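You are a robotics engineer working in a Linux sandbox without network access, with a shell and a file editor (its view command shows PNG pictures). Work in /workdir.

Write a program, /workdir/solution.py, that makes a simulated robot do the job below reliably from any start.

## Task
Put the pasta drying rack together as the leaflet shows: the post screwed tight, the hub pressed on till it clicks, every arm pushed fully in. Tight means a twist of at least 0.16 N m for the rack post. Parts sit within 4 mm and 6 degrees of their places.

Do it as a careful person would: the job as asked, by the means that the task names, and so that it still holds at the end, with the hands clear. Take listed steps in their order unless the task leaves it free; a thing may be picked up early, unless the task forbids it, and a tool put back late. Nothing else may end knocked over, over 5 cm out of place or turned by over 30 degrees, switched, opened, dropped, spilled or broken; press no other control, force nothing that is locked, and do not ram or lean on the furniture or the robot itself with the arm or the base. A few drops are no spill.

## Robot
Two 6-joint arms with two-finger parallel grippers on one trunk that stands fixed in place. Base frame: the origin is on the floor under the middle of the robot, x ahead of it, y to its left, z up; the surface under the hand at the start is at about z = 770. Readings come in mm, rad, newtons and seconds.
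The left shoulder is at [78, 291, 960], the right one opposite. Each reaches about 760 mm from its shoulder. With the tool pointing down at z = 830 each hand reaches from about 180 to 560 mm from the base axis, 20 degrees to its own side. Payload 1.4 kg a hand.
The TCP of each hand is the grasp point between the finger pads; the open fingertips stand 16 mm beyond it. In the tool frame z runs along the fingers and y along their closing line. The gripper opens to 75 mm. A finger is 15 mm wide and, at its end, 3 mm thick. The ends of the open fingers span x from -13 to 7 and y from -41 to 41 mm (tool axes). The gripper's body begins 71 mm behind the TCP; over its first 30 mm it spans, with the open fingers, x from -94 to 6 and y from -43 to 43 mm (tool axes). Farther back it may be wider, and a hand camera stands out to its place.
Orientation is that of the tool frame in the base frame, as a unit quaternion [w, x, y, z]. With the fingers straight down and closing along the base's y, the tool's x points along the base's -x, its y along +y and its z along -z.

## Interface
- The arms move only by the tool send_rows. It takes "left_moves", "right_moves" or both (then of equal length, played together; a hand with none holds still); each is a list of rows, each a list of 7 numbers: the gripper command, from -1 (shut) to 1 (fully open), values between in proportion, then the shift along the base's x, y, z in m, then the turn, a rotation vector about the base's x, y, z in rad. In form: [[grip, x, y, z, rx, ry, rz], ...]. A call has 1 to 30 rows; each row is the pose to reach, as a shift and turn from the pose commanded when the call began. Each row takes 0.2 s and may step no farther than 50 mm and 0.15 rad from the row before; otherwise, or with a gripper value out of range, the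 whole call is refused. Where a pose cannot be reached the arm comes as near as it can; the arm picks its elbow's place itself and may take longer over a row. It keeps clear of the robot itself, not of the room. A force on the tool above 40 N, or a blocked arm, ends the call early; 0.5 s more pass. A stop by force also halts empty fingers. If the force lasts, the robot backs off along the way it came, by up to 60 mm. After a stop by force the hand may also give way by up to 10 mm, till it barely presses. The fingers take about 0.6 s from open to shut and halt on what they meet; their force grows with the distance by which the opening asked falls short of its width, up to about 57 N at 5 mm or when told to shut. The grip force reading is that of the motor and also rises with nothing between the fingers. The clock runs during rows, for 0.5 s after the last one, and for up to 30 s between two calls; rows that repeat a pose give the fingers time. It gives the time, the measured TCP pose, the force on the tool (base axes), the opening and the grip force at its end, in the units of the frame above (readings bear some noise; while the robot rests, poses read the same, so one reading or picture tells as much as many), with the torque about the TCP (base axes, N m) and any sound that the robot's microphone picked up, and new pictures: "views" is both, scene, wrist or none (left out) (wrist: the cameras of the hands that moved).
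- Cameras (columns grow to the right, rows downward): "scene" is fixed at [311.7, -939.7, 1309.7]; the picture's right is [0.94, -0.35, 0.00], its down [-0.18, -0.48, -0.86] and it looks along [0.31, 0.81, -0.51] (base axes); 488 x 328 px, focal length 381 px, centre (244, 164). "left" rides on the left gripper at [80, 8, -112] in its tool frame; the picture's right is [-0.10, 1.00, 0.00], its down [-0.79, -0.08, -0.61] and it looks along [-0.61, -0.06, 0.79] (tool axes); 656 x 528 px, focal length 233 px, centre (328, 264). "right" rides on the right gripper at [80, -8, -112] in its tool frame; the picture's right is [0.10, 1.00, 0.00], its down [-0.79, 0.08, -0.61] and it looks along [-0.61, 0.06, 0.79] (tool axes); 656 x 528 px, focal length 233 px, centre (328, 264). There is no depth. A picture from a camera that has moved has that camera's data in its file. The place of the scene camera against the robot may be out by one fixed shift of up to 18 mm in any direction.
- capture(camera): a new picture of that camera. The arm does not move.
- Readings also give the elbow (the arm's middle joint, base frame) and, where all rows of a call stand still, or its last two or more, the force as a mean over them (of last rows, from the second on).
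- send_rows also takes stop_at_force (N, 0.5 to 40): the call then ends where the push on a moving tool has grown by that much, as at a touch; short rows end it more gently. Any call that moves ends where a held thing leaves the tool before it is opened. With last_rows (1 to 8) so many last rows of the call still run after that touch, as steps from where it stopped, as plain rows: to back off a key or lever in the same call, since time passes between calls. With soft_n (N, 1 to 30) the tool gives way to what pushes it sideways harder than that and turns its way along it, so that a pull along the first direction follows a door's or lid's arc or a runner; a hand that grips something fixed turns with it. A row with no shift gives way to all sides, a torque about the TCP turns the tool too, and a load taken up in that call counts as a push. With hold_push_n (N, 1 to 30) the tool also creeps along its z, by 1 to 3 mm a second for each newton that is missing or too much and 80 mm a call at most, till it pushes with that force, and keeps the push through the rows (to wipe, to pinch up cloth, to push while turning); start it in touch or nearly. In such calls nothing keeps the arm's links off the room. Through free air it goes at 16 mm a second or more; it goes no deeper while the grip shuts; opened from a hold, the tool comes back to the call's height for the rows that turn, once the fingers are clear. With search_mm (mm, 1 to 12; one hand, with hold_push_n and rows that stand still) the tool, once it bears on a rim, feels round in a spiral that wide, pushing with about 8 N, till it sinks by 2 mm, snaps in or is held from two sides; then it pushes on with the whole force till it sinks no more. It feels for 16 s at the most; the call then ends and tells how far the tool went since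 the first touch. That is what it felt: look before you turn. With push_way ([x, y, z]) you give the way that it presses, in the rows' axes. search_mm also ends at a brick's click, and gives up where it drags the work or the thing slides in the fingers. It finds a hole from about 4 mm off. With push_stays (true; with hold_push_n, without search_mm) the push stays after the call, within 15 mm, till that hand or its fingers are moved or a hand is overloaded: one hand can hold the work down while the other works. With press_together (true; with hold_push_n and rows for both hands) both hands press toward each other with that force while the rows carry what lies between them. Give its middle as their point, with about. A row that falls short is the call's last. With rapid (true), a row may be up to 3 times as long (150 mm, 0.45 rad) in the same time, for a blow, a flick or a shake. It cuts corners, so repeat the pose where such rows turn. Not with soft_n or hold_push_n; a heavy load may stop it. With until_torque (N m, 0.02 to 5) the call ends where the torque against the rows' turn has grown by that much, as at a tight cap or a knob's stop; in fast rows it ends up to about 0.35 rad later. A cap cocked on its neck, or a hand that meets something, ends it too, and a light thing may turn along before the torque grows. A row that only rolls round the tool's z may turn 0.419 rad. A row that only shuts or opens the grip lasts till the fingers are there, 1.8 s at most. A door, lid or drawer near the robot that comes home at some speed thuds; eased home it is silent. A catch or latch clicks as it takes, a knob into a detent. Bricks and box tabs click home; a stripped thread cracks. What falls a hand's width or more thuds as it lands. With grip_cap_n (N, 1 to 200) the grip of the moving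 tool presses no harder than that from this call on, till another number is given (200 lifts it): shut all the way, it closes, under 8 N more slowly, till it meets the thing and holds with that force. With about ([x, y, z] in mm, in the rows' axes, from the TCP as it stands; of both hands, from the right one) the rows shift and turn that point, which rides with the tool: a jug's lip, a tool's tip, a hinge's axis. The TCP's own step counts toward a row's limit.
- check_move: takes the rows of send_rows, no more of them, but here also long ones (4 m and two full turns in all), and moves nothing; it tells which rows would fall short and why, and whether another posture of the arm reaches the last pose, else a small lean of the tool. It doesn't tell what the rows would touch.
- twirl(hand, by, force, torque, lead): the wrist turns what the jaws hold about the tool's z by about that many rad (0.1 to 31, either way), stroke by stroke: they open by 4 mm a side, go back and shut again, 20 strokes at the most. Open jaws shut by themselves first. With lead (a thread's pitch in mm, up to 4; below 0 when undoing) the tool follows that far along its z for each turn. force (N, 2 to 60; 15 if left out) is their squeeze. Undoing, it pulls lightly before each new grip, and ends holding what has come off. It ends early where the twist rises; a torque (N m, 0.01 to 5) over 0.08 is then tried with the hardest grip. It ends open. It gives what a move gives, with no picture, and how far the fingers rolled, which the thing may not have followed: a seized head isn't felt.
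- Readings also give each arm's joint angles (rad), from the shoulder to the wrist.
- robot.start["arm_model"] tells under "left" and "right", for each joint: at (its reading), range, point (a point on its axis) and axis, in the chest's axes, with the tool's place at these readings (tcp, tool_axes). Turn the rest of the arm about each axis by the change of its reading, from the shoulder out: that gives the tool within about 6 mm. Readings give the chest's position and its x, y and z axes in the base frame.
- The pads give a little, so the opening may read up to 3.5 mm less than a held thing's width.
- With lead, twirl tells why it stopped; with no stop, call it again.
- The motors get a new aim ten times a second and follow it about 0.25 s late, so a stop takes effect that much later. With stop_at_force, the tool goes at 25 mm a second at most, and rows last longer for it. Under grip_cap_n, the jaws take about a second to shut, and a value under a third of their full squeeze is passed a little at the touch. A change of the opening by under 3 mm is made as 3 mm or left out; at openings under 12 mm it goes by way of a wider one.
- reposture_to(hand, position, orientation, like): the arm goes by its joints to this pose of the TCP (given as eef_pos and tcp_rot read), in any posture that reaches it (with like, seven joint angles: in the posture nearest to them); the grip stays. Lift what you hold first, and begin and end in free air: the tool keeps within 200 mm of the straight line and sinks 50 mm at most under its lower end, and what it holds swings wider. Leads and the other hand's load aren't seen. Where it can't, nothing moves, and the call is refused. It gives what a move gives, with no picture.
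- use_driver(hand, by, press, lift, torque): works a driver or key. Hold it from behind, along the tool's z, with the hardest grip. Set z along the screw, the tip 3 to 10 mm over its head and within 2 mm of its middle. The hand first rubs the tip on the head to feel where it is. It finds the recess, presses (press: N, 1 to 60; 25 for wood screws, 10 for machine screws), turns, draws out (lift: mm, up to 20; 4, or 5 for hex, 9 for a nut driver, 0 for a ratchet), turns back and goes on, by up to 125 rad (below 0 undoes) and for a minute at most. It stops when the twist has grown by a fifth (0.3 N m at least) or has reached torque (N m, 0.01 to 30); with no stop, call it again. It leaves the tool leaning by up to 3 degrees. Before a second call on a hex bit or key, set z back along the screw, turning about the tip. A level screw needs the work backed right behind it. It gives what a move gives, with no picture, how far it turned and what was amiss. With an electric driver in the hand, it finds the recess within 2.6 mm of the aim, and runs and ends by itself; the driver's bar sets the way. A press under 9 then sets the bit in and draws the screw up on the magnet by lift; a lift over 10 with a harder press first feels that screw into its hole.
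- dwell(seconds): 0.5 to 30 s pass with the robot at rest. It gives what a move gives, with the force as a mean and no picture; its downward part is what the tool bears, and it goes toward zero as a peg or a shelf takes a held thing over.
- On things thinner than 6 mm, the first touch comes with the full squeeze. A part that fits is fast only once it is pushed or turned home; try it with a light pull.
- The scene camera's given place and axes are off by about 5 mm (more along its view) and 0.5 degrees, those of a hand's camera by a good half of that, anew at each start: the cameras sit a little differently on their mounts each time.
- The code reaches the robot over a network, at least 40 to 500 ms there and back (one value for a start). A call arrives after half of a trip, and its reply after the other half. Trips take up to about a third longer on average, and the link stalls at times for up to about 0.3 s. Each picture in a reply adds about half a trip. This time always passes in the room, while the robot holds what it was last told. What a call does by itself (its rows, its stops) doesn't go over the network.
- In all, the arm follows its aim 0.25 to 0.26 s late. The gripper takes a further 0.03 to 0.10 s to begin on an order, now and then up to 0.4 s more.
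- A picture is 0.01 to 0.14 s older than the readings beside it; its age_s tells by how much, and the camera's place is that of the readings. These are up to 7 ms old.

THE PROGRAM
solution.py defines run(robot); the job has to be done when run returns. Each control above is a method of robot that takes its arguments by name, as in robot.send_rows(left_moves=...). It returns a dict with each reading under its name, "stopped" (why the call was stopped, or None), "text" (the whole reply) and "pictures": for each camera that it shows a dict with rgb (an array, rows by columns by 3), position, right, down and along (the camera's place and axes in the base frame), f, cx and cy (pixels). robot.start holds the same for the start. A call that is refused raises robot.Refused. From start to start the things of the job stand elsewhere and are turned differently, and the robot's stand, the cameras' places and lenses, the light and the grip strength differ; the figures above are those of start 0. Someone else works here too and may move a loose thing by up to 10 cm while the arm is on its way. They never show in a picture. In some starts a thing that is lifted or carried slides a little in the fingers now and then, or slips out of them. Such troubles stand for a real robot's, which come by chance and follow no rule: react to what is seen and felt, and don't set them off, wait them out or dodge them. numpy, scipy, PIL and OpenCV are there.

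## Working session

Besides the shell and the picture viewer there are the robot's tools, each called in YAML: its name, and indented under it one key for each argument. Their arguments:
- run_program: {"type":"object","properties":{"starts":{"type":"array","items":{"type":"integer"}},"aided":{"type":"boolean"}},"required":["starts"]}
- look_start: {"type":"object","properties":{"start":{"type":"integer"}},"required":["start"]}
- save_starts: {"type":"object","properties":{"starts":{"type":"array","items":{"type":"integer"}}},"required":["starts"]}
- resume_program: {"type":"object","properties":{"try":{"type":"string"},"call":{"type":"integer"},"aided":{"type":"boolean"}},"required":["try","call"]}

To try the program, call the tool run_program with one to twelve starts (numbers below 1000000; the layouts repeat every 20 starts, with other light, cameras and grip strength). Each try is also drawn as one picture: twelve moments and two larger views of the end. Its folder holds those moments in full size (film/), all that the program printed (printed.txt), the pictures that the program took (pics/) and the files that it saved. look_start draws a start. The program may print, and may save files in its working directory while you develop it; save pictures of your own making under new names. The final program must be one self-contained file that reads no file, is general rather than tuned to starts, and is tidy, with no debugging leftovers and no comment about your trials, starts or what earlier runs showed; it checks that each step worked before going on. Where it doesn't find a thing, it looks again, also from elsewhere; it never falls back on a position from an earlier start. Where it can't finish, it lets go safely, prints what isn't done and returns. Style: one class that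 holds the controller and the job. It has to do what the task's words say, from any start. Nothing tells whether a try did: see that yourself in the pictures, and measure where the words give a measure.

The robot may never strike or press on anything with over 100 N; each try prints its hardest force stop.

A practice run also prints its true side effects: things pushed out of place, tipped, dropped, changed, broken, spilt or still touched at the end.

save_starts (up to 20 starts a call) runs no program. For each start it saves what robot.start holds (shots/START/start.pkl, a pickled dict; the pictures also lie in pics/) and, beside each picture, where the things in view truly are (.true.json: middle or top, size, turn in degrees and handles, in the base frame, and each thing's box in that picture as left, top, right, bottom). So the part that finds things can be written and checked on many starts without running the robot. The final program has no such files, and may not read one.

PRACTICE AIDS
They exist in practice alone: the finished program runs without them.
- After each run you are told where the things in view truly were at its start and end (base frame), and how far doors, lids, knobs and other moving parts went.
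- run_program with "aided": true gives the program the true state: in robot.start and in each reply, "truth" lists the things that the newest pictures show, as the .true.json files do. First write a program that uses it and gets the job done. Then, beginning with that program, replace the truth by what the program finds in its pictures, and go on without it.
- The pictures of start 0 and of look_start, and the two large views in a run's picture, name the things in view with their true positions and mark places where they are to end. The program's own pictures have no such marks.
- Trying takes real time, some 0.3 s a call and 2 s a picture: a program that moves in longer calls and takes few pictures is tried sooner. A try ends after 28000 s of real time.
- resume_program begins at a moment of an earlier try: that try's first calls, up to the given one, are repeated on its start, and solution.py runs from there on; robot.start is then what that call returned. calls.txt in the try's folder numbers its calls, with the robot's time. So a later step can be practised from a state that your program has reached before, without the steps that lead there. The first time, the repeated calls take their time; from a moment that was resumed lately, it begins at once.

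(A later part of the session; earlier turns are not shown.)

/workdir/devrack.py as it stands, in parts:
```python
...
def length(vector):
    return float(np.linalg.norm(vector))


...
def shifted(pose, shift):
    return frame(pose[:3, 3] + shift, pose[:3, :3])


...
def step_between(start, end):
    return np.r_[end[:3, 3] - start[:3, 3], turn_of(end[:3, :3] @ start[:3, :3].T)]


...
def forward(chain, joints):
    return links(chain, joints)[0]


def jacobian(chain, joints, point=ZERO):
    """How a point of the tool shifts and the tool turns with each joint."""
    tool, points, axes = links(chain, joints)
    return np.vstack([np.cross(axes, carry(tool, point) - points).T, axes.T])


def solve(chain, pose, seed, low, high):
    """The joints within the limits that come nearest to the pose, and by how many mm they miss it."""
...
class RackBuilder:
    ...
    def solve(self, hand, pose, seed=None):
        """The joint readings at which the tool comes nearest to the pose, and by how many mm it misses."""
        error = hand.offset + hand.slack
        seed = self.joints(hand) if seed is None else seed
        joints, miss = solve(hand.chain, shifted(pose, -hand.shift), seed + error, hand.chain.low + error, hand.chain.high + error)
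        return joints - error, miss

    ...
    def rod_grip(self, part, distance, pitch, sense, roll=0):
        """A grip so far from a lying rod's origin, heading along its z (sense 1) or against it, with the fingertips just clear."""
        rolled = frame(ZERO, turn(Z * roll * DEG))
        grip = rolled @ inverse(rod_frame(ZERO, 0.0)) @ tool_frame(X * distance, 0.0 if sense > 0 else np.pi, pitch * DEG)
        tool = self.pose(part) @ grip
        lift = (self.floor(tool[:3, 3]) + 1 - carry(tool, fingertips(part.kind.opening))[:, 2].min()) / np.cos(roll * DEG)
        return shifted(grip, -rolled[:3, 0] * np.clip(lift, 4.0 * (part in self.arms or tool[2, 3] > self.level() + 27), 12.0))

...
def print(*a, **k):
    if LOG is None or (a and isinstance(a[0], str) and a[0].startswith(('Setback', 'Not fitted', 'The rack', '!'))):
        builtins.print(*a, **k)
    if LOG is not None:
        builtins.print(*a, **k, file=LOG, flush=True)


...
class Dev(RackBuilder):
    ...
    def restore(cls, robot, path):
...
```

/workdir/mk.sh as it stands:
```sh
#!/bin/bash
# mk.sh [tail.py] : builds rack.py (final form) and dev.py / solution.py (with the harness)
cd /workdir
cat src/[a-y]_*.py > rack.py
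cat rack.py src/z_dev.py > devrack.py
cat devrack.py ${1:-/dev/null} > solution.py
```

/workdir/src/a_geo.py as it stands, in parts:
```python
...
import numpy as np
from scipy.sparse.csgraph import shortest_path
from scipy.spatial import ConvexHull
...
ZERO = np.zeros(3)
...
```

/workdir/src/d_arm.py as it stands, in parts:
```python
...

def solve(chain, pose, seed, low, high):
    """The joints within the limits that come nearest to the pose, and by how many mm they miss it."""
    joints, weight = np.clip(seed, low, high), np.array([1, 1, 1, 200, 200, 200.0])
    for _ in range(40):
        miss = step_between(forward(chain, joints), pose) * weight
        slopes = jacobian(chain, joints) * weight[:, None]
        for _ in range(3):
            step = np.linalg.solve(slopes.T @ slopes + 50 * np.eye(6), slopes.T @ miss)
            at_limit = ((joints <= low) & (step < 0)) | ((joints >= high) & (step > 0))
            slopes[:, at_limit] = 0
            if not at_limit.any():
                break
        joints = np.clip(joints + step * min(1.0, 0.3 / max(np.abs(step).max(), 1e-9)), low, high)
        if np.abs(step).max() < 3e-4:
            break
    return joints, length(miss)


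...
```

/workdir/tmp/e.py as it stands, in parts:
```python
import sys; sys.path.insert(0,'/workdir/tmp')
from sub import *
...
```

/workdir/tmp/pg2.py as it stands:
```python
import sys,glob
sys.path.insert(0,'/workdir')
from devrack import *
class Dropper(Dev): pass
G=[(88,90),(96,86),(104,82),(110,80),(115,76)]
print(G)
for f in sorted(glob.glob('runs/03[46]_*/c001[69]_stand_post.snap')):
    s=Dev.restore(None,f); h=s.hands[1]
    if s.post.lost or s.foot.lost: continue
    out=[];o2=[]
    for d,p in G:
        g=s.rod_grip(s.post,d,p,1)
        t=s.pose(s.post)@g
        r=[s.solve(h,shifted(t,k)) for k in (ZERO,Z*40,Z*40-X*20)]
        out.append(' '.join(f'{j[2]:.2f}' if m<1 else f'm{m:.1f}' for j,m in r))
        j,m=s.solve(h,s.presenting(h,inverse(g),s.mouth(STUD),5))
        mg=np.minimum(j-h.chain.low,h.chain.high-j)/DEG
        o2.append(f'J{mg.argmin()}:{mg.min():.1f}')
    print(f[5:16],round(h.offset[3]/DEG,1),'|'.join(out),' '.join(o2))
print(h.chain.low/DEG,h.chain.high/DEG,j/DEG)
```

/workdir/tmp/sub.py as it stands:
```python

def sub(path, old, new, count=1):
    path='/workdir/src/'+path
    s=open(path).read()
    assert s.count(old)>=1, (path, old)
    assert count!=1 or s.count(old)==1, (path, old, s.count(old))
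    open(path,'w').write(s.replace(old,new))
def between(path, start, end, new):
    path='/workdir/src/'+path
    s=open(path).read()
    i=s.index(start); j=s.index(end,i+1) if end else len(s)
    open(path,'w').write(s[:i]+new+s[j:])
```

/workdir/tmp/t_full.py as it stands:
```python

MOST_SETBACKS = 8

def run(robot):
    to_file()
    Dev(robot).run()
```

```bash
cd /workdir && cat > tmp/ik.py <<'E'
import sys,glob
sys.path.insert(0,'/workdir')
from devrack import *
class Dropper(Dev): pass
s=Dev.restore(None,glob.glob('runs/036_start25/c0016_stand_post.snap')[0]); h=s.hands[1]
pose=shifted(s.pose(s.post)@s.rod_grip(s.post,88,90,1),-h.shift)
chain=h.chain; low,high=chain.low,chain.high
joints, weight = np.clip(s.joints(h), low, high), np.array([1, 1, 1, 200, 200, 200.0])
for _ in range(14):
    miss = step_between(forward(chain, joints), pose) * weight
    slopes = jacobian(chain, joints) * weight[:, None]
    for _ in range(3):
        step = np.linalg.solve(slopes.T @ slopes + 50 * np.eye(6), slopes.T @ miss)
        at_limit = ((joints <= low) & (step < 0)) | ((joints >= high) & (step > 0))
        slopes[:, at_limit] = 0
        if not at_limit.any():
            break
    print(round(length(miss),1),joints,step)
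    joints = np.clip(joints + step * min(1.0, 0.3 / max(np.abs(step).max(), 1e-9)), low, high)
E
python3 tmp/ik.py
```

```text
323.8 [-0.33 -0.19 1.9 1.02 1.44 -0.3] [0.59 1.02 -0.07 -0.59 0.36 0.49]
226.5 [-0.15 0.11 1.87 0.85 1.54 -0.16] [0.18 0.96 -0.56 -0.09 0.08 0.17]
153.3 [-0.1 0.41 1.7 0.82 1.57 -0.1] [0.07 0.71 -0.68 0.18 0.02 0.08]
88.6 [-0.07 0.71 1.41 0.89 1.58 -0.07] [0.02 0.46 -0.62 0.28 0 0.03]
48.7 [-0.06 0.93 1.11 1.03 1.58 -0.06] [0.01 0.3 -0.49 0.25 0 0.01]
23.8 [-0.05 1.12 0.81 1.18 1.57 -0.05] [0 0.2 -0.37 0.19 0 0]
10.2 [-0.05 1.28 0.51 1.34 1.57 -0.05] [0 0.14 -0.29 0.15 0 0]
78.6 [-0.05 1.42 0.44 1.49 1.57 -0.04] [0 -0.12 0 -0.11 0 0]
9.0 [-0.05 1.3 0.44 1.38 1.57 -0.04] [0 0.01 0 -0.01 0 0]
6.1 [-0.05 1.32 0.44 1.36 1.57 -0.04] [0 0 0 0 0 0]
6.1 [-0.05 1.32 0.44 1.36 1.57 -0.04] [0 0 0 0 0 0]
6.1 [-0.05 1.32 0.44 1.36 1.57 -0.04] [0 0 0 0 0 0]
6.1 [-0.05 1.32 0.44 1.36 1.57 -0.04] [0 0 0 0 0 0]
6.1 [-0.05 1.32 0.44 1.36 1.57 -0.04] [0 0 0 0 0 0]
```

```bash
cd /workdir && python3 - <<'E'
import sys; sys.path.insert(0,'/workdir/tmp')
from sub import *
between('d_arm.py','''        for _ in range(3):
            step = np.linalg.solve(slopes.T @ slopes''','''        if np.abs(step).max() < 3e-4:''','''        normal, pull = slopes.T @ slopes + 50 * np.eye(6), slopes.T @ miss
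        free = joints + limited(np.linalg.solve(normal, pull))
        allowed = np.clip(free, low, high)
        stops = 1e10 * (allowed != free)
        step = limited(np.linalg.solve(normal + np.diag(stops), pull + stops * (allowed - joints)))
        joints = np.clip(joints + step, low, high)
''')
sub('d_arm.py','''def solve(chain, pose, seed, low, high):''','''def limited(step):
    return step * 0.3 / max(np.abs(step).max(), 0.3)


def solve(chain, pose, seed, low, high):''')
E
sed -n 36,62p src/d_arm.py; ./mk.sh tmp/t_full.py; sed -i 's/^G=.*/G=[(88,90),(96,86),(102,82),(98,82),(101,80),(82,90)]/' tmp/pg2.py; python3 tmp/pg2.py
```

```text
    return np.vstack([np.cross(axes, carry(tool, point) - points).T, axes.T])


def limited(step):
    return step * 0.3 / max(np.abs(step).max(), 0.3)


def solve(chain, pose, seed, low, high):
    """The joints within the limits that come nearest to the pose, and by how many mm they miss it."""
    joints, weight = np.clip(seed, low, high), np.array([1, 1, 1, 200, 200, 200.0])
    for _ in range(40):
        miss = step_between(forward(chain, joints), pose) * weight
        slopes = jacobian(chain, joints) * weight[:, None]
        normal, pull = slopes.T @ slopes + 50 * np.eye(6), slopes.T @ miss
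        free = joints + limited(np.linalg.solve(normal, pull))
        allowed = np.clip(free, low, high)
        stops = 1e10 * (allowed != free)
        step = limited(np.linalg.solve(normal + np.diag(stops), pull + stops * (allowed - joints)))
        joints = np.clip(joints + step, low, high)
        if np.abs(step).max() < 3e-4:
            break
    return joints, length(miss)


def poses_between(start, end, pace):
    step = step_between(start, end)
    count = int(max(length(step[:3]), 270 * length(step[3:])) / pace) + 1
[(88, 90), (96, 86), (102, 82), (98, 82), (101, 80), (82, 90)]
034_start30 1.8 0.77 0.63 0.91|0.88 0.76 1.00|1.00 0.90 1.10|1.04 0.95 1.14|1.09 1.00 1.18|0.85 0.73 0.98 J3:18.2 J3:12.4 J3:6.4 J3:5.7 J3:2.8 J3:17.2
034_start31 3.9 0.89 0.77 1.01|0.98 0.88 1.08|1.09 1.00 1.18|1.12 1.03 1.21|1.17 1.09 1.25|0.95 0.85 1.06 J3:15.2 J3:9.2 J3:3.2 J3:2.5 J3:0.0 J3:14.1
034_start33 0.8 0.72 0.56 0.88|0.84 0.71 0.97|0.96 0.86 1.07|1.01 0.91 1.11|1.06 0.97 1.16|0.81 0.68 0.94 J3:19.4 J3:13.6 J3:7.6 J3:6.9 J3:4.1 J3:18.4
034_start34 1.8 0.76 0.62 0.91|0.88 0.76 1.00|1.00 0.90 1.10|1.04 0.94 1.13|1.09 1.00 1.18|0.85 0.73 0.98 J3:18.1 J3:12.2 J3:6.2 J3:5.5 J3:2.6 J3:17.1
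034_start35 4.6 0.91 0.80 1.03|1.00 0.90 1.10|1.10 1.01 1.19|1.14 1.05 1.22|1.19 1.10 1.27|0.98 0.88 1.08 J3:14.3 J3:8.4 J3:2.3 J3:1.6 J3:0.0 J3:13.2
034_start36 -0.3 0.58 m12.3 0.78|0.74 0.58 0.89|0.88 0.77 1.00|0.93 0.82 1.04|0.99 0.89 1.09|0.70 0.53 0.86 J3:21.4 J3:15.5 J3:9.6 J3:9.0 J3:6.1 J3:20.4
034_start37 -3.0 m2.7 m9.3 0.64|0.56 m18.5 0.77|0.76 0.62 0.91|0.82 0.69 0.95|0.89 0.77 1.01|0.50 m4.1 0.74 J3:25.6 J3:19.8 J3:13.9 J3:13.3 J3:10.5 J3:24.6
034_start38 -0.6 0.61 m1.2 0.80|0.76 0.61 0.90|0.90 0.79 1.02|0.94 0.84 1.05|1.00 0.90 1.10|0.72 0.56 0.88 J3:21.9 J3:16.0 J3:10.1 J3:9.5 J3:6.6 J3:20.9
034_start39 -4.4 m20.1 m11.4 0.52|0.44 m16.0 0.69|0.67 0.49 0.84|0.74 0.59 0.89|0.82 0.69 0.95|m15.1 m8.0 0.65 J3:27.5 J3:21.7 J3:15.9 J3:15.3 J3:12.5 J3:26.6
034_start40 -0.8 0.59 m8.6 0.79|0.74 0.59 0.89|0.89 0.77 1.01|0.93 0.83 1.05|0.99 0.89 1.10|0.70 0.54 0.87 J3:22.2 J3:16.4 J3:10.4 J3:9.8 J3:6.9 J3:21.2
036_start17 -3.1 m22.7 m9.5 0.63|0.55 m18.4 0.76|0.75 0.60 0.90|0.81 0.68 0.95|0.88 0.77 1.00|0.48 m4.4 0.73 J3:25.8 J3:20.0 J3:14.1 J3:13.5 J3:10.6 J3:24.8
036_start25 -4.3 m21.0 m11.5 0.52|0.44 m16.9 0.69|0.67 0.49 0.84|0.74 0.59 0.89|0.82 0.69 0.95|m16.1 m7.7 0.65 J3:27.6 J3:21.8 J3:16.0 J3:15.4 J3:12.6 J3:26.7
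036_start29 -5.6 m19.6 m14.7 m15.2|m30.5 m15.9 0.59|0.56 m2.5 0.77|0.65 0.44 0.83|0.74 0.59 0.89|m14.1 m11.9 0.55 J3:29.4 J3:23.6 J3:17.8 J3:17.2 J3:14.4 J3:28.5
036_start31 3.9 0.89 0.77 1.01|0.98 0.88 1.09|1.09 1.00 1.18|1.12 1.04 1.21|1.17 1.09 1.25|0.95 0.85 1.07 J3:15.0 J3:9.1 J3:3.0 J3:2.4 J3:0.0 J3:14.0
036_start35 4.6 0.90 0.79 1.02|1.00 0.90 1.10|1.10 1.01 1.19|1.14 1.05 1.22|1.18 1.10 1.26|0.97 0.87 1.08 J3:14.2 J3:8.3 J3:2.2 J3:1.6 J3:0.0 J3:13.2
036_start9/ -5.6 m19.7 m14.8 m15.1|m30.6 m16.0 0.59|0.56 m2.5 0.77|0.65 0.44 0.83|0.74 0.59 0.89|m14.2 m11.9 0.55 J3:29.7 J3:23.9 J3:18.1 J3:17.5 J3:14.7 J3:28.8
[-146.28 -86.28 25.21 -86.28 3.72 -116.28] [171.28 116.28 173.28 86.28 176.28 116.28] [14.48 48.72 104.24 -57.52 88.95 1.11]
```

```bash
cd /workdir && cat > tmp/ik.py <<'E'
import sys,glob
sys.path.insert(0,'/workdir')
from devrack import *
class Dropper(Dev): pass
s=Dev.restore(None,glob.glob('runs/036_start25/c0016_stand_post.snap')[0]); h=s.hands[1]
pose=shifted(s.pose(s.post)@s.rod_grip(s.post,88,90,1),-h.shift)
e=h.offset+h.slack
chain=h.chain; low,high=chain.low+e,chain.high+e
joints, weight = np.clip(s.joints(h)+e, low, high), np.array([1, 1, 1, 200, 200, 200.0])
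for _ in range(16):
        miss = step_between(forward(chain, joints), pose) * weight
        slopes = jacobian(chain, joints) * weight[:, None]
        normal, pull = slopes.T @ slopes + 50 * np.eye(6), slopes.T @ miss
        free = joints + limited(np.linalg.solve(normal, pull))
        allowed = np.clip(free, low, high)
        stops = 1e10 * (allowed != free)
        step = limited(np.linalg.solve(normal + np.diag(stops), pull + stops * (allowed - joints)))
        print(round(length(miss),1),joints.round(5).tolist(),step, free-joints)
        joints = np.clip(joints + step, low, high)
print(s.solve(h,s.pose(s.post)@s.rod_grip(s.post,88,90,1)))
E
python3 tmp/ik.py; grep -n "^def solve" -A3 devrack.py | head; cat mk.sh
```

```text
321.1 [-0.32594, -0.19245, 1.89732, 0.94524, 1.44157, -0.27698] [0.17 0.3 -0.03 -0.14 0.11 0.13] [0.17 0.3 -0.03 -0.14 0.11 0.13]
224.3 [-0.15722, 0.10755, 1.86696, 0.80394, 1.55514, -0.14986] [0.06 0.3 -0.18 -0.01 0.02 0.05] [0.06 0.3 -0.18 -0.01 0.02 0.05]
151.1 [-0.1007, 0.40755, 1.69116, 0.79316, 1.5799, -0.09914] [0.03 0.3 -0.28 0.09 0 0.03] [0.03 0.3 -0.28 0.09 0 0.03]
86.8 [-0.06975, 0.70755, 1.4073, 0.88318, 1.58391, -0.06786] [0.01 0.23 -0.3 0.14 0 0.01] [0.01 0.23 -0.3 0.14 0 0.01]
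47.2 [-0.057, 0.93359, 1.1073, 1.02779, 1.57948, -0.05395] [0.01 0.19 -0.3 0.16 0 0.01] [0.01 0.19 -0.3 0.16 0 0.01]
22.8 [-0.05104, 1.12016, 0.8073, 1.1862, 1.57471, -0.04747] [0 0.16 -0.3 0.16 0 0] [0 0.16 -0.3 0.16 0 0]
9.9 [-0.04863, 1.28372, 0.5073, 1.34562, 1.57172, -0.04498] [0 0.02 -0.07 0.09 0 0] [0 0.14 -0.29 0.15 0 0]
21.0 [-0.04829, 1.30155, 0.44167, 1.43125, 1.57055, -0.04546] [0 0 0 0 0 0] [0 0.16 -0.29 0.1 0 0]
21.0 [-0.04831, 1.30198, 0.44167, 1.43125, 1.57057, -0.04555] [0 0 0 0 0 0] [0 0.16 -0.29 0.1 0 0]
21.0 [-0.04831, 1.30197, 0.44167, 1.43125, 1.57057, -0.04555] [0 0 0 0 0 0] [0 0.16 -0.29 0.1 0 0]
21.0 [-0.04831, 1.30197, 0.44167, 1.43125, 1.57057, -0.04555] [0 0 0 0 0 0] [0 0.16 -0.29 0.1 0 0]
21.0 [-0.04831, 1.30197, 0.44167, 1.43125, 1.57057, -0.04555] [0 0 0 0 0 0] [0 0.16 -0.29 0.1 0 0]
21.0 [-0.04831, 1.30197, 0.44167, 1.43125, 1.57057, -0.04555] [0 0 0 0 0 0] [0 0.16 -0.29 0.1 0 0]
21.0 [-0.04831, 1.30197, 0.44167, 1.43125, 1.57057, -0.04555] [0 0 0 0 0 0] [0 0.16 -0.29 0.1 0 0]
21.0 [-0.04831, 1.30197, 0.44167, 1.43125, 1.57057, -0.04555] [0 0 0 0 0 0] [0 0.16 -0.29 0.1 0 0]
21.0 [-0.04831, 1.30197, 0.44167, 1.43125, 1.57057, -0.04555] [0 0 0 0 0 0] [0 0.16 -0.29 0.1 0 0]
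(array([-0.05, 1.3, 0.44, 1.51, 1.57, -0.07]), 21.03247340588534)
539:def solve(chain, pose, seed, low, high):
540-    """The joints within the limits that come nearest to the pose, and by how many mm they miss it."""
541-    joints, weight = np.clip(seed, low, high), np.array([1, 1, 1, 200, 200, 200.0])
542-    for _ in range(40):
#!/bin/bash
# mk.sh [tail.py] : builds rack.py (final form) and dev.py / solution.py (with the harness)
cd /workdir
cat src/[a-y]_*.py > rack.py
cat rack.py src/z_dev.py > devrack.py
cat devrack.py ${1:-/dev/null} > solution.py
```

```bash
cd /workdir && sed -n 1,22p src/a_geo.py && python3 - <<'E'
import sys; sys.path.insert(0,'/workdir/tmp')
from sub import *
sub('d_arm.py','''def limited(step):
    return step * 0.3 / max(np.abs(step).max(), 0.3)


''','')
between('d_arm.py','''        slopes = jacobian(chain, joints) * weight[:, None]
        normal''','''        if np.abs(step).max() < 3e-4:''','''        slopes = np.vstack([jacobian(chain, joints) * weight[:, None], 7 * np.eye(6)])
        step = lsq_linear(slopes, np.r_[miss, ZERO, ZERO], (low - joints, high - joints), method="bvls").x
        joints = np.clip(joints + step * 0.3 / max(np.abs(step).max(), 0.3), low, high)
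''')
sub('a_geo.py','from scipy.sparse','from scipy.optimize import lsq_linear\nfrom scipy.sparse')
E
sed -n 38,54p src/d_arm.py; ./mk.sh tmp/t_full.py;  time python3 tmp/pg2.py
```

```text
"""Puts the pasta drying rack together: the post, the hub, then the arms as two crosses.

Lengths are in mm and angles in rad. A pose is a 4 x 4 matrix, a step is a shift followed by a rotation vector.
"""
from itertools import combinations, islice, product
from types import SimpleNamespace as Record

import cv2
import numpy as np
from scipy.sparse.csgraph import shortest_path
from scipy.spatial import ConvexHull
from scipy.spatial.distance import cdist
from scipy.spatial.transform import Rotation

X, Y, Z = np.eye(3)
ZERO = np.zeros(3)
DEG = np.pi / 180


# ---------------------------------------------------------------- geometry

def length(vector):

def solve(chain, pose, seed, low, high):
    """The joints within the limits that come nearest to the pose, and by how many mm they miss it."""
    joints, weight = np.clip(seed, low, high), np.array([1, 1, 1, 200, 200, 200.0])
    for _ in range(40):
        miss = step_between(forward(chain, joints), pose) * weight
        slopes = np.vstack([jacobian(chain, joints) * weight[:, None], 7 * np.eye(6)])
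        step = lsq_linear(slopes, np.r_[miss, ZERO, ZERO], (low - joints, high - joints), method="bvls").x
        joints = np.clip(joints + step * 0.3 / max(np.abs(step).max(), 0.3), low, high)
        if np.abs(step).max() < 3e-4:
            break
    return joints, length(miss)


def poses_between(start, end, pace):
    step = step_between(start, end)
    count = int(max(length(step[:3]), 270 * length(step[3:])) / pace) + 1
[(88, 90), (96, 86), (102, 82), (98, 82), (101, 80), (82, 90)]
034_start30 1.8 0.77 0.63 0.91|0.88 0.76 1.00|1.00 0.90 1.10|1.04 0.95 1.14|1.09 1.00 1.18|0.85 0.73 0.98 J3:18.2 J3:12.4 J3:6.4 J3:5.7 J3:2.8 J3:17.2
034_start31 3.9 0.89 0.77 1.01|0.98 0.88 1.08|1.09 1.00 1.18|1.12 1.03 1.21|1.17 1.09 1.25|0.95 0.85 1.06 J3:15.2 J3:9.2 J3:3.2 J3:2.5 J3:0.0 J3:14.1
034_start33 0.8 0.72 0.56 0.88|0.84 0.71 0.97|0.96 0.86 1.07|1.01 0.91 1.11|1.06 0.97 1.16|0.81 0.68 0.94 J3:19.4 J3:13.6 J3:7.6 J3:6.9 J3:4.1 J3:18.4
034_start34 1.8 0.76 0.62 0.91|0.88 0.76 1.00|1.00 0.90 1.10|1.04 0.94 1.13|1.09 1.00 1.18|0.85 0.73 0.98 J3:18.1 J3:12.2 J3:6.2 J3:5.5 J3:2.6 J3:17.1
034_start35 4.6 0.91 0.80 1.03|1.00 0.90 1.10|1.10 1.01 1.19|1.14 1.05 1.22|1.19 1.10 1.27|0.98 0.88 1.08 J3:14.3 J3:8.4 J3:2.3 J3:1.6 J3:0.0 J3:13.2
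034_start36 -0.3 0.58 m2.0 0.78|0.74 0.58 0.89|0.88 0.77 1.00|0.93 0.82 1.04|0.99 0.89 1.09|0.70 0.53 0.86 J3:21.4 J3:15.5 J3:9.6 J3:9.0 J3:6.1 J3:20.4
034_start37 -3.0 m2.7 m7.9 0.64|0.56 m2.5 0.77|0.76 0.62 0.91|0.82 0.69 0.95|0.89 0.77 1.01|0.50 m4.0 0.74 J3:25.6 J3:19.8 J3:13.9 J3:13.3 J3:10.5 J3:24.6
034_start38 -0.6 0.61 m1.2 0.80|0.76 0.61 0.90|0.90 0.79 1.02|0.94 0.84 1.05|1.00 0.90 1.10|0.72 0.56 0.88 J3:21.9 J3:16.0 J3:10.1 J3:9.5 J3:6.6 J3:20.9
034_start39 -4.4 m6.1 m11.3 0.52|0.44 m5.9 0.69|0.67 0.49 0.84|0.74 0.59 0.89|0.82 0.69 0.95|m2.3 m7.7 0.65 J3:27.5 J3:21.7 J3:15.9 J3:15.3 J3:12.5 J3:26.6
034_start40 -0.8 0.59 m1.8 0.79|0.74 0.59 0.89|0.89 0.77 1.01|0.93 0.83 1.05|0.99 0.89 1.10|0.70 0.54 0.87 J3:22.2 J3:16.4 J3:10.4 J3:9.8 J3:6.9 J3:21.2
036_start17 -3.1 m3.1 m8.3 0.63|0.55 m2.9 0.76|0.75 0.60 0.90|0.81 0.68 0.95|0.88 0.77 1.00|0.48 m4.4 0.73 J3:25.8 J3:20.0 J3:14.1 J3:13.5 J3:10.6 J3:24.8
036_start25 -4.3 m6.2 m11.3 0.52|0.44 m5.9 0.69|0.67 0.49 0.84|0.74 0.59 0.89|0.82 0.69 0.95|m2.3 m7.6 0.65 J3:27.6 J3:21.8 J3:16.0 J3:15.4 J3:12.6 J3:26.7
036_start29 -5.6 m9.7 m14.7 m3.7|m4.2 m9.3 0.59|0.56 m2.5 0.77|0.65 0.44 0.83|0.74 0.59 0.89|m5.8 m11.3 0.55 J3:29.4 J3:23.6 J3:17.8 J3:17.2 J3:14.4 J3:28.5
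036_start31 3.9 0.89 0.77 1.01|0.98 0.88 1.09|1.09 1.00 1.18|1.12 1.04 1.21|1.17 1.09 1.25|0.95 0.85 1.07 J3:15.0 J3:9.1 J3:3.0 J3:2.4 J3:0.0 J3:14.0
036_start35 4.6 0.90 0.79 1.02|1.00 0.90 1.10|1.10 1.01 1.19|1.14 1.05 1.22|1.18 1.10 1.26|0.97 0.87 1.08 J3:14.2 J3:8.3 J3:2.2 J3:1.6 J3:0.0 J3:13.2
036_start9/ -5.6 m9.7 m14.8 m3.7|m4.2 m9.3 0.59|0.56 m2.5 0.77|0.65 0.44 0.83|0.74 0.59 0.89|m5.8 m11.3 0.55 J3:29.7 J3:23.9 J3:18.1 J3:17.5 J3:14.7 J3:28.8
[-146.28 -86.28 25.21 -86.28 3.72 -116.28] [171.28 116.28 173.28 86.28 176.28 116.28] [14.48 48.72 104.24 -57.52 88.95 1.11]
real	0m1.618s
user	0m1.733s
sys	0m0.052s
```

```bash
cd /workdir && cat tmp/st2.py tmp/st.py; for s in 9 35; do grep -v " land \| stroke \|look r x1  foot" runs/036_start$s/log.txt | cut -c1-200 | sed -n '/let go of/,$p'; done; ls runs/036_start9/*.snap runs/036_start35/*.snap | grep "/s0"
```

```text
import sys,glob
sys.path.insert(0,'/workdir')
from devrack import *
class Dropper(Dev): pass
from lk import tile
ims=[]
for a in sys.argv[2:]:
    run,k=a.split(':'); f=sorted(glob.glob(f'runs/{run}/s0*.snap'))[int(k)]
    s=Dev.restore(None,f); m=s.moment; h,v=m.views[0]
    part=next(p for p in s.parts if p.name.startswith(sys.argv[1]) and p.lost); kind=part.kind
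    plan=s.plan_at(m,kind.height,2.5)
    t=time.time()
    print(a,h.name,s.camera_at(m)[:3,3].round(),[(round(float(a),2),b[:2],round(c/DEG)) for a,b,c in find_patches(plan,kind)[:5]])
    print('   ',[(round(float(a),2),carry(s.board.local@b,kind.middle).round(),b[:3,2].round(2)) for a,b in sorted(s.sight(m,part,True),key=lambda x:-x[0])[:3]],round(time.time()-t,1))
    ims.append((np.dstack([plan['wood'],plan['board'],plan['marble']])*plan['known'][...,None]*255).astype(np.uint8))
tile(ims)
import sys,glob
sys.path.insert(0,'/workdir')
from devrack import *
import __main__
class Dropper(Dev): pass
from lk import tile
ims=[]
for a in sys.argv[1:]:
    run,k=a.split(':'); f=sorted(glob.glob(f'runs/{run}/s0*.snap'))[int(k)]
    s=Dev.restore(None,f); m=s.moment; h,v=m.views[0]
    ims.append(np.clip(v.tones*128,0,255).astype(np.uint8)[:330])
tile(ims)
! let go of hub at row 11 share 0.73 tool [499 -141 1087] gap 0.0
    ['seat_hub:1487', 'enter:1855', 'enter:1309', 'travel:839', 'follow:795', 'play:754', 'call:1871'] call 171
Setback: let go on purpose.
  [178] look r x28  hub:0.48 e53/86 [0 0 0 0 0 0] AT [0 0 -9.9] tilt [0 0] slack [0.1] LOST
  [181] stock f:498,-155,791 p:498,-155,904 h:721,-3,816 a:521,200,795 a:521,155,794 a:522,-391,789 a:522,-436,789 a:521,110,794 a:521,245,794 a:522,-482,789 a:521,-525,791
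== seat_hub call 182 t 471.4 rack [497.71 -154.54 780.56]
! fetch left hub at [721 -3 816] axis [-0.01 0.01 1] tool z [0.82 -0.38 -0.42] grip [0 0 47]
  [185] look l x14  hub:0.20 e38/134 [0 0 0 0 0 0] slack [0.3] LOST
    ['seat_hub:1486', 'carrier:1440', 'choose:1252', 'fetch:1894', 'fetch:1137', 'grasp:1126', 'confirm:989'] call 185
Setback: the hub is not seen where it should be.
  [189] stock f:498,-155,791 p:498,-155,904 h:712,-197,801 a:521,200,795 a:521,155,794 a:522,-391,789 a:522,-436,789 a:521,110,794 a:521,245,794 a:522,-482,789 a:521,-525,791
== seat_hub call 190 t 499.7 rack [497.71 -154.54 780.56]
! fetch right hub at [712 -197 801] axis [0 -0.01 1] tool z [0.86 0.13 -0.5] grip [0 0 47]
  [193] look r x14  hub:0.17 e33/142 [0 0 0 0 0 0] slack [0.1] LOST
    ['seat_hub:1486', 'carrier:1442', 'fetch:1894', 'fetch:1137', 'grasp:1126', 'confirm:989'] call 193
Setback: the hub is not seen where it should be.
Not fitted: hub, arm 1, arm 2, arm 3, arm 4, arm 5, arm 6, arm 7, arm 8.
! let go of hub at row 14 share 0.96 tool [494 -150 1083] gap 0.0
    ['seat_hub:1487', 'enter:1855', 'enter:1309', 'travel:839', 'follow:795', 'play:754', 'call:1871'] call 155
Setback: let go on purpose.
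  [161] look r x30  hub:0.41 e47/90 [0 0 0 0 0 0] AT [0 0 -9.9] tilt [0 0] slack [0.3] LOST
  [164] stock f:499,-152,791 p:499,-152,904 h:lost a:522,199,795 a:521,154,795 a:522,109,794 a:521,-390,796 a:522,244,794 a:520,-434,797 a:523,-484,786 a:522,-528,790
  [167] stock f:499,-152,791 p:499,-152,904 h:lost a:522,199,795 a:521,154,795 a:522,109,794 a:521,-390,796 a:522,244,794 a:520,-434,797 a:523,-484,786 a:522,-528,790
  [170] stock f:499,-152,791 p:499,-152,904 h:lost a:522,199,795 a:521,154,795 a:522,109,794 a:521,-390,796 a:522,244,794 a:520,-434,797 a:523,-484,786 a:522,-528,790
  [173] stock f:499,-152,791 p:499,-152,904 h:lost a:522,199,795 a:521,154,795 a:522,109,794 a:521,-390,796 a:522,244,794 a:520,-434,797 a:523,-484,786 a:522,-528,790
  [176] stock f:499,-152,791 p:499,-152,904 h:lost a:522,199,795 a:521,154,795 a:522,109,794 a:521,-390,796 a:522,244,794 a:520,-434,797 a:523,-484,786 a:522,-528,790
  [179] stock f:499,-152,791 p:499,-152,904 h:662,-183,803 a:522,199,795 a:521,154,795 a:522,109,794 a:521,-390,796 a:522,244,794 a:520,-434,797 a:523,-484,786 a:522,-528,790
== seat_hub call 180 t 502.4 rack [498.63 -152.47 780.81]
! fetch right hub at [662 -183 803] axis [-0.01 -0.01 1] tool z [0.48 0.29 -0.83] grip [0 0 47]
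  [182] look r x14  hub:0.06 e14/138 [0 0 0 0 0 0] slack [0.3] LOST
    ['seat_hub:1486', 'carrier:1442', 'fetch:1894', 'fetch:1137', 'grasp:1126', 'confirm:989'] call 182
Setback: the hub is not seen where it should be.
  [185] stock f:499,-152,791 p:499,-152,904 h:lost a:522,199,795 a:521,154,795 a:522,109,794 a:521,-390,796 a:522,244,794 a:520,-434,797 a:523,-484,786 a:522,-528,790
  [188] stock f:499,-152,791 p:499,-152,904 h:lost a:522,199,795 a:521,154,795 a:522,109,794 a:521,-390,796 a:522,244,794 a:520,-434,797 a:523,-484,786 a:522,-528,790
  [191] stock f:499,-152,791 p:499,-152,904 h:lost a:522,199,795 a:521,154,795 a:522,109,794 a:521,-390,796 a:522,244,794 a:520,-434,797 a:523,-484,786 a:522,-528,790
  [194] stock f:499,-152,791 p:499,-152,904 h:lost a:522,199,795 a:521,154,795 a:522,109,794 a:521,-390,796 a:522,244,794 a:520,-434,797 a:523,-484,786 a:522,-528,790
  [197] stock f:499,-152,791 p:499,-152,904 h:lost a:522,199,795 a:521,154,795 a:522,109,794 a:521,-390,796 a:522,244,794 a:520,-434,797 a:523,-484,786 a:522,-528,790
  [200] stock f:499,-152,791 p:499,-152,904 h:lost a:522,199,795 a:521,154,795 a:522,109,794 a:521,-390,796 a:522,244,794 a:520,-434,797 a:523,-484,786 a:522,-528,790
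  [203] stock f:499,-152,791 p:499,-152,904 h:lost a:522,199,795 a:521,154,795 a:522,109,794 a:521,-390,796 a:522,244,794 a:520,-434,797 a:523,-484,786 a:522,-528,790
  [206] stock f:499,-152,791 p:499,-152,904 h:lost a:522,199,795 a:521,154,795 a:522,109,794 a:521,-390,796 a:522,244,794 a:520,-434,797 a:523,-484,786 a:522,-528,790
  [209] stock f:499,-152,791 p:499,-152,904 h:lost a:522,199,795 a:521,154,795 a:522,109,794 a:521,-390,796 a:522,244,794 a:520,-434,797 a:523,-484,786 a:522,-528,790
  [212] stock f:499,-152,791 p:499,-152,904 h:lost a:522,199,795 a:521,154,795 a:522,109,794 a:521,-390,796 a:522,244,794 a:520,-434,797 a:523,-484,786 a:522,-528,790
  [215] stock f:499,-152,791 p:499,-152,904 h:lost a:522,199,795 a:521,154,795 a:522,109,794 a:521,-390,796 a:522,244,794 a:520,-434,797 a:523,-484,786 a:522,-528,790
== seat_hub call 216 t 650.0 rack [498.63 -152.47 780.81]
    ['seat_hub:1483', 'need:1435'] call 216
Setback: the hub has not been found.
Not fitted: hub, arm 1, arm 2, arm 3, arm 4, arm 5, arm 6, arm 7, arm 8.
runs/036_start35/s0164.snap
runs/036_start35/s0167.snap
runs/036_start35/s0170.snap
runs/036_start35/s0173.snap
runs/036_start35/s0176.snap
runs/036_start35/s0179.snap
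runs/036_start35/s0185.snap
runs/036_start35/s0188.snap
runs/036_start35/s0191.snap
runs/036_start35/s0194.snap
runs/036_start35/s0197.snap
runs/036_start35/s0200.snap
runs/036_start35/s0203.snap
runs/036_start35/s0206.snap
runs/036_start35/s0209.snap
runs/036_start35/s0212.snap
runs/036_start35/s0215.snap
runs/036_start9/s0181.snap
runs/036_start9/s0189.snap
```

```bash
cd /workdir && ./mk.sh tmp/t_full.py && sed -i "s/part=next(p for p in s.parts if p.name.startswith(sys.argv\[1\]) and p.lost)/part=next(p for p in s.parts if p.name.startswith(sys.argv[1]) and p.lost)/" tmp/st2.py && python3 tmp/st2.py hub 036_start9:0 036_start9:1 036_start35:0 036_start35:5 036_start25:0 036_start31:0 036_start17:0; python3 tmp/st.py 036_start9:0 036_start9:1 036_start35:0 036_start35:5
```

```text
036_start9:0 right [348 -256 1060] [(0.93, array([468, -55]), 30), (0.89, array([741, 17]), 0), (0.69, array([477, 224]), 30), (0.68, array([381, 50]), 30), (0.68, array([750, -271]), 60)]
    [(0.75, array([723, -2, 816]), array([0, 0, 1])), (0.74, array([743, 14, 800]), array([-0.01, 0, 1])), (0.74, array([743, 14, 800]), array([-0.01, 0, 1]))] 4.4
036_start9:1 right [444 -134 1026] [(0.82, array([717, -190]), 30), (0.71, array([570, 227]), 60), (0.68, array([768, -292]), 0), (0.59, array([765, -25]), 30), (0.5, array([747, 254]), 60)]
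    [(0.73, array([706, -196, 797]), array([-0.02, 0, 1])), (0.7, array([710, -197, 798]), array([-0.02, 0, 1])), (0.69, array([693, -195, 813]), array([0.01, -0.01, 1]))] 2.9
036_start35:0 right [341 -260 1058] [(0.91, array([732, 5]), 0), (0.88, array([540, -133]), 0), (0.76, array([315, -13]), 60), (0.74, array([744, -247]), 60), (0.69, array([474, 227]), 30)]
    [(0.62, array([730, 5, 800]), array([-0.01, 0, 1])), (0.61, array([729, 5, 800]), array([-0.01, -0.01, 1])), (0.57, array([729, 5, 799]), array([0, -0.01, 1]))] 4.9
036_start35:5 right [392 -135 1058] [(0.87, array([663, -181]), 30), (0.68, array([375, -28]), 60), (0.63, array([570, 125]), 60), (0.6, array([372, 236]), 60), (0.58, array([744, 215]), 30)]
    [(0.7, array([657, -180, 799]), array([-0.01, -0.01, 1])), (0.67, array([663, -183, 801]), array([0, -0.01, 1])), (0.66, array([655, -180, 798]), array([0, -0.01, 1]))] 4.7
036_start25:0 right [338 -265 1060] [(0.91, array([741, 35]), 0), (0.84, array([489, -70]), 0), (0.72, array([744, -262]), 60), (0.7, array([480, 215]), 60), (0.67, array([381, 41]), 30)]
    [(0.8, array([479, -91, 819]), array([0.01, -0.02, 1])), (0.67, array([743, 33, 801]), array([0, 0, 1])), (0.66, array([743, 34, 801]), array([0, 0, 1]))] 5.0
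036_start31:0 left [353 156 1061] [(0.98, array([504, 29]), 0), (0.86, array([738, 65]), 60), (0.72, array([372, -58]), 30), (0.66, array([732, -208]), 60), (0.59, array([579, -322]), 0)]
    [(0.9, array([505, 26, 802]), array([-0.01, 0.01, 1])), (0.89, array([505, 26, 799]), array([-0.01, 0.01, 1])), (0.89, array([505, 26, 800]), array([-0.01, 0.01, 1]))] 4.6
036_start17:0 right [338 -164 1061] [(0.98, array([495, 26]), 30), (0.92, array([543, -148]), 30), (0.9, array([732, -139]), 30), (0.71, array([564, 170]), 60), (0.67, array([369, 128]), 30)]
    [(0.86, array([495, 24, 801]), array([0, -0.02, 1])), (0.85, array([495, 24, 801]), array([0, -0.01, 1])), (0.85, array([495, 24, 801]), array([0, -0.01, 1]))] 4.3
```

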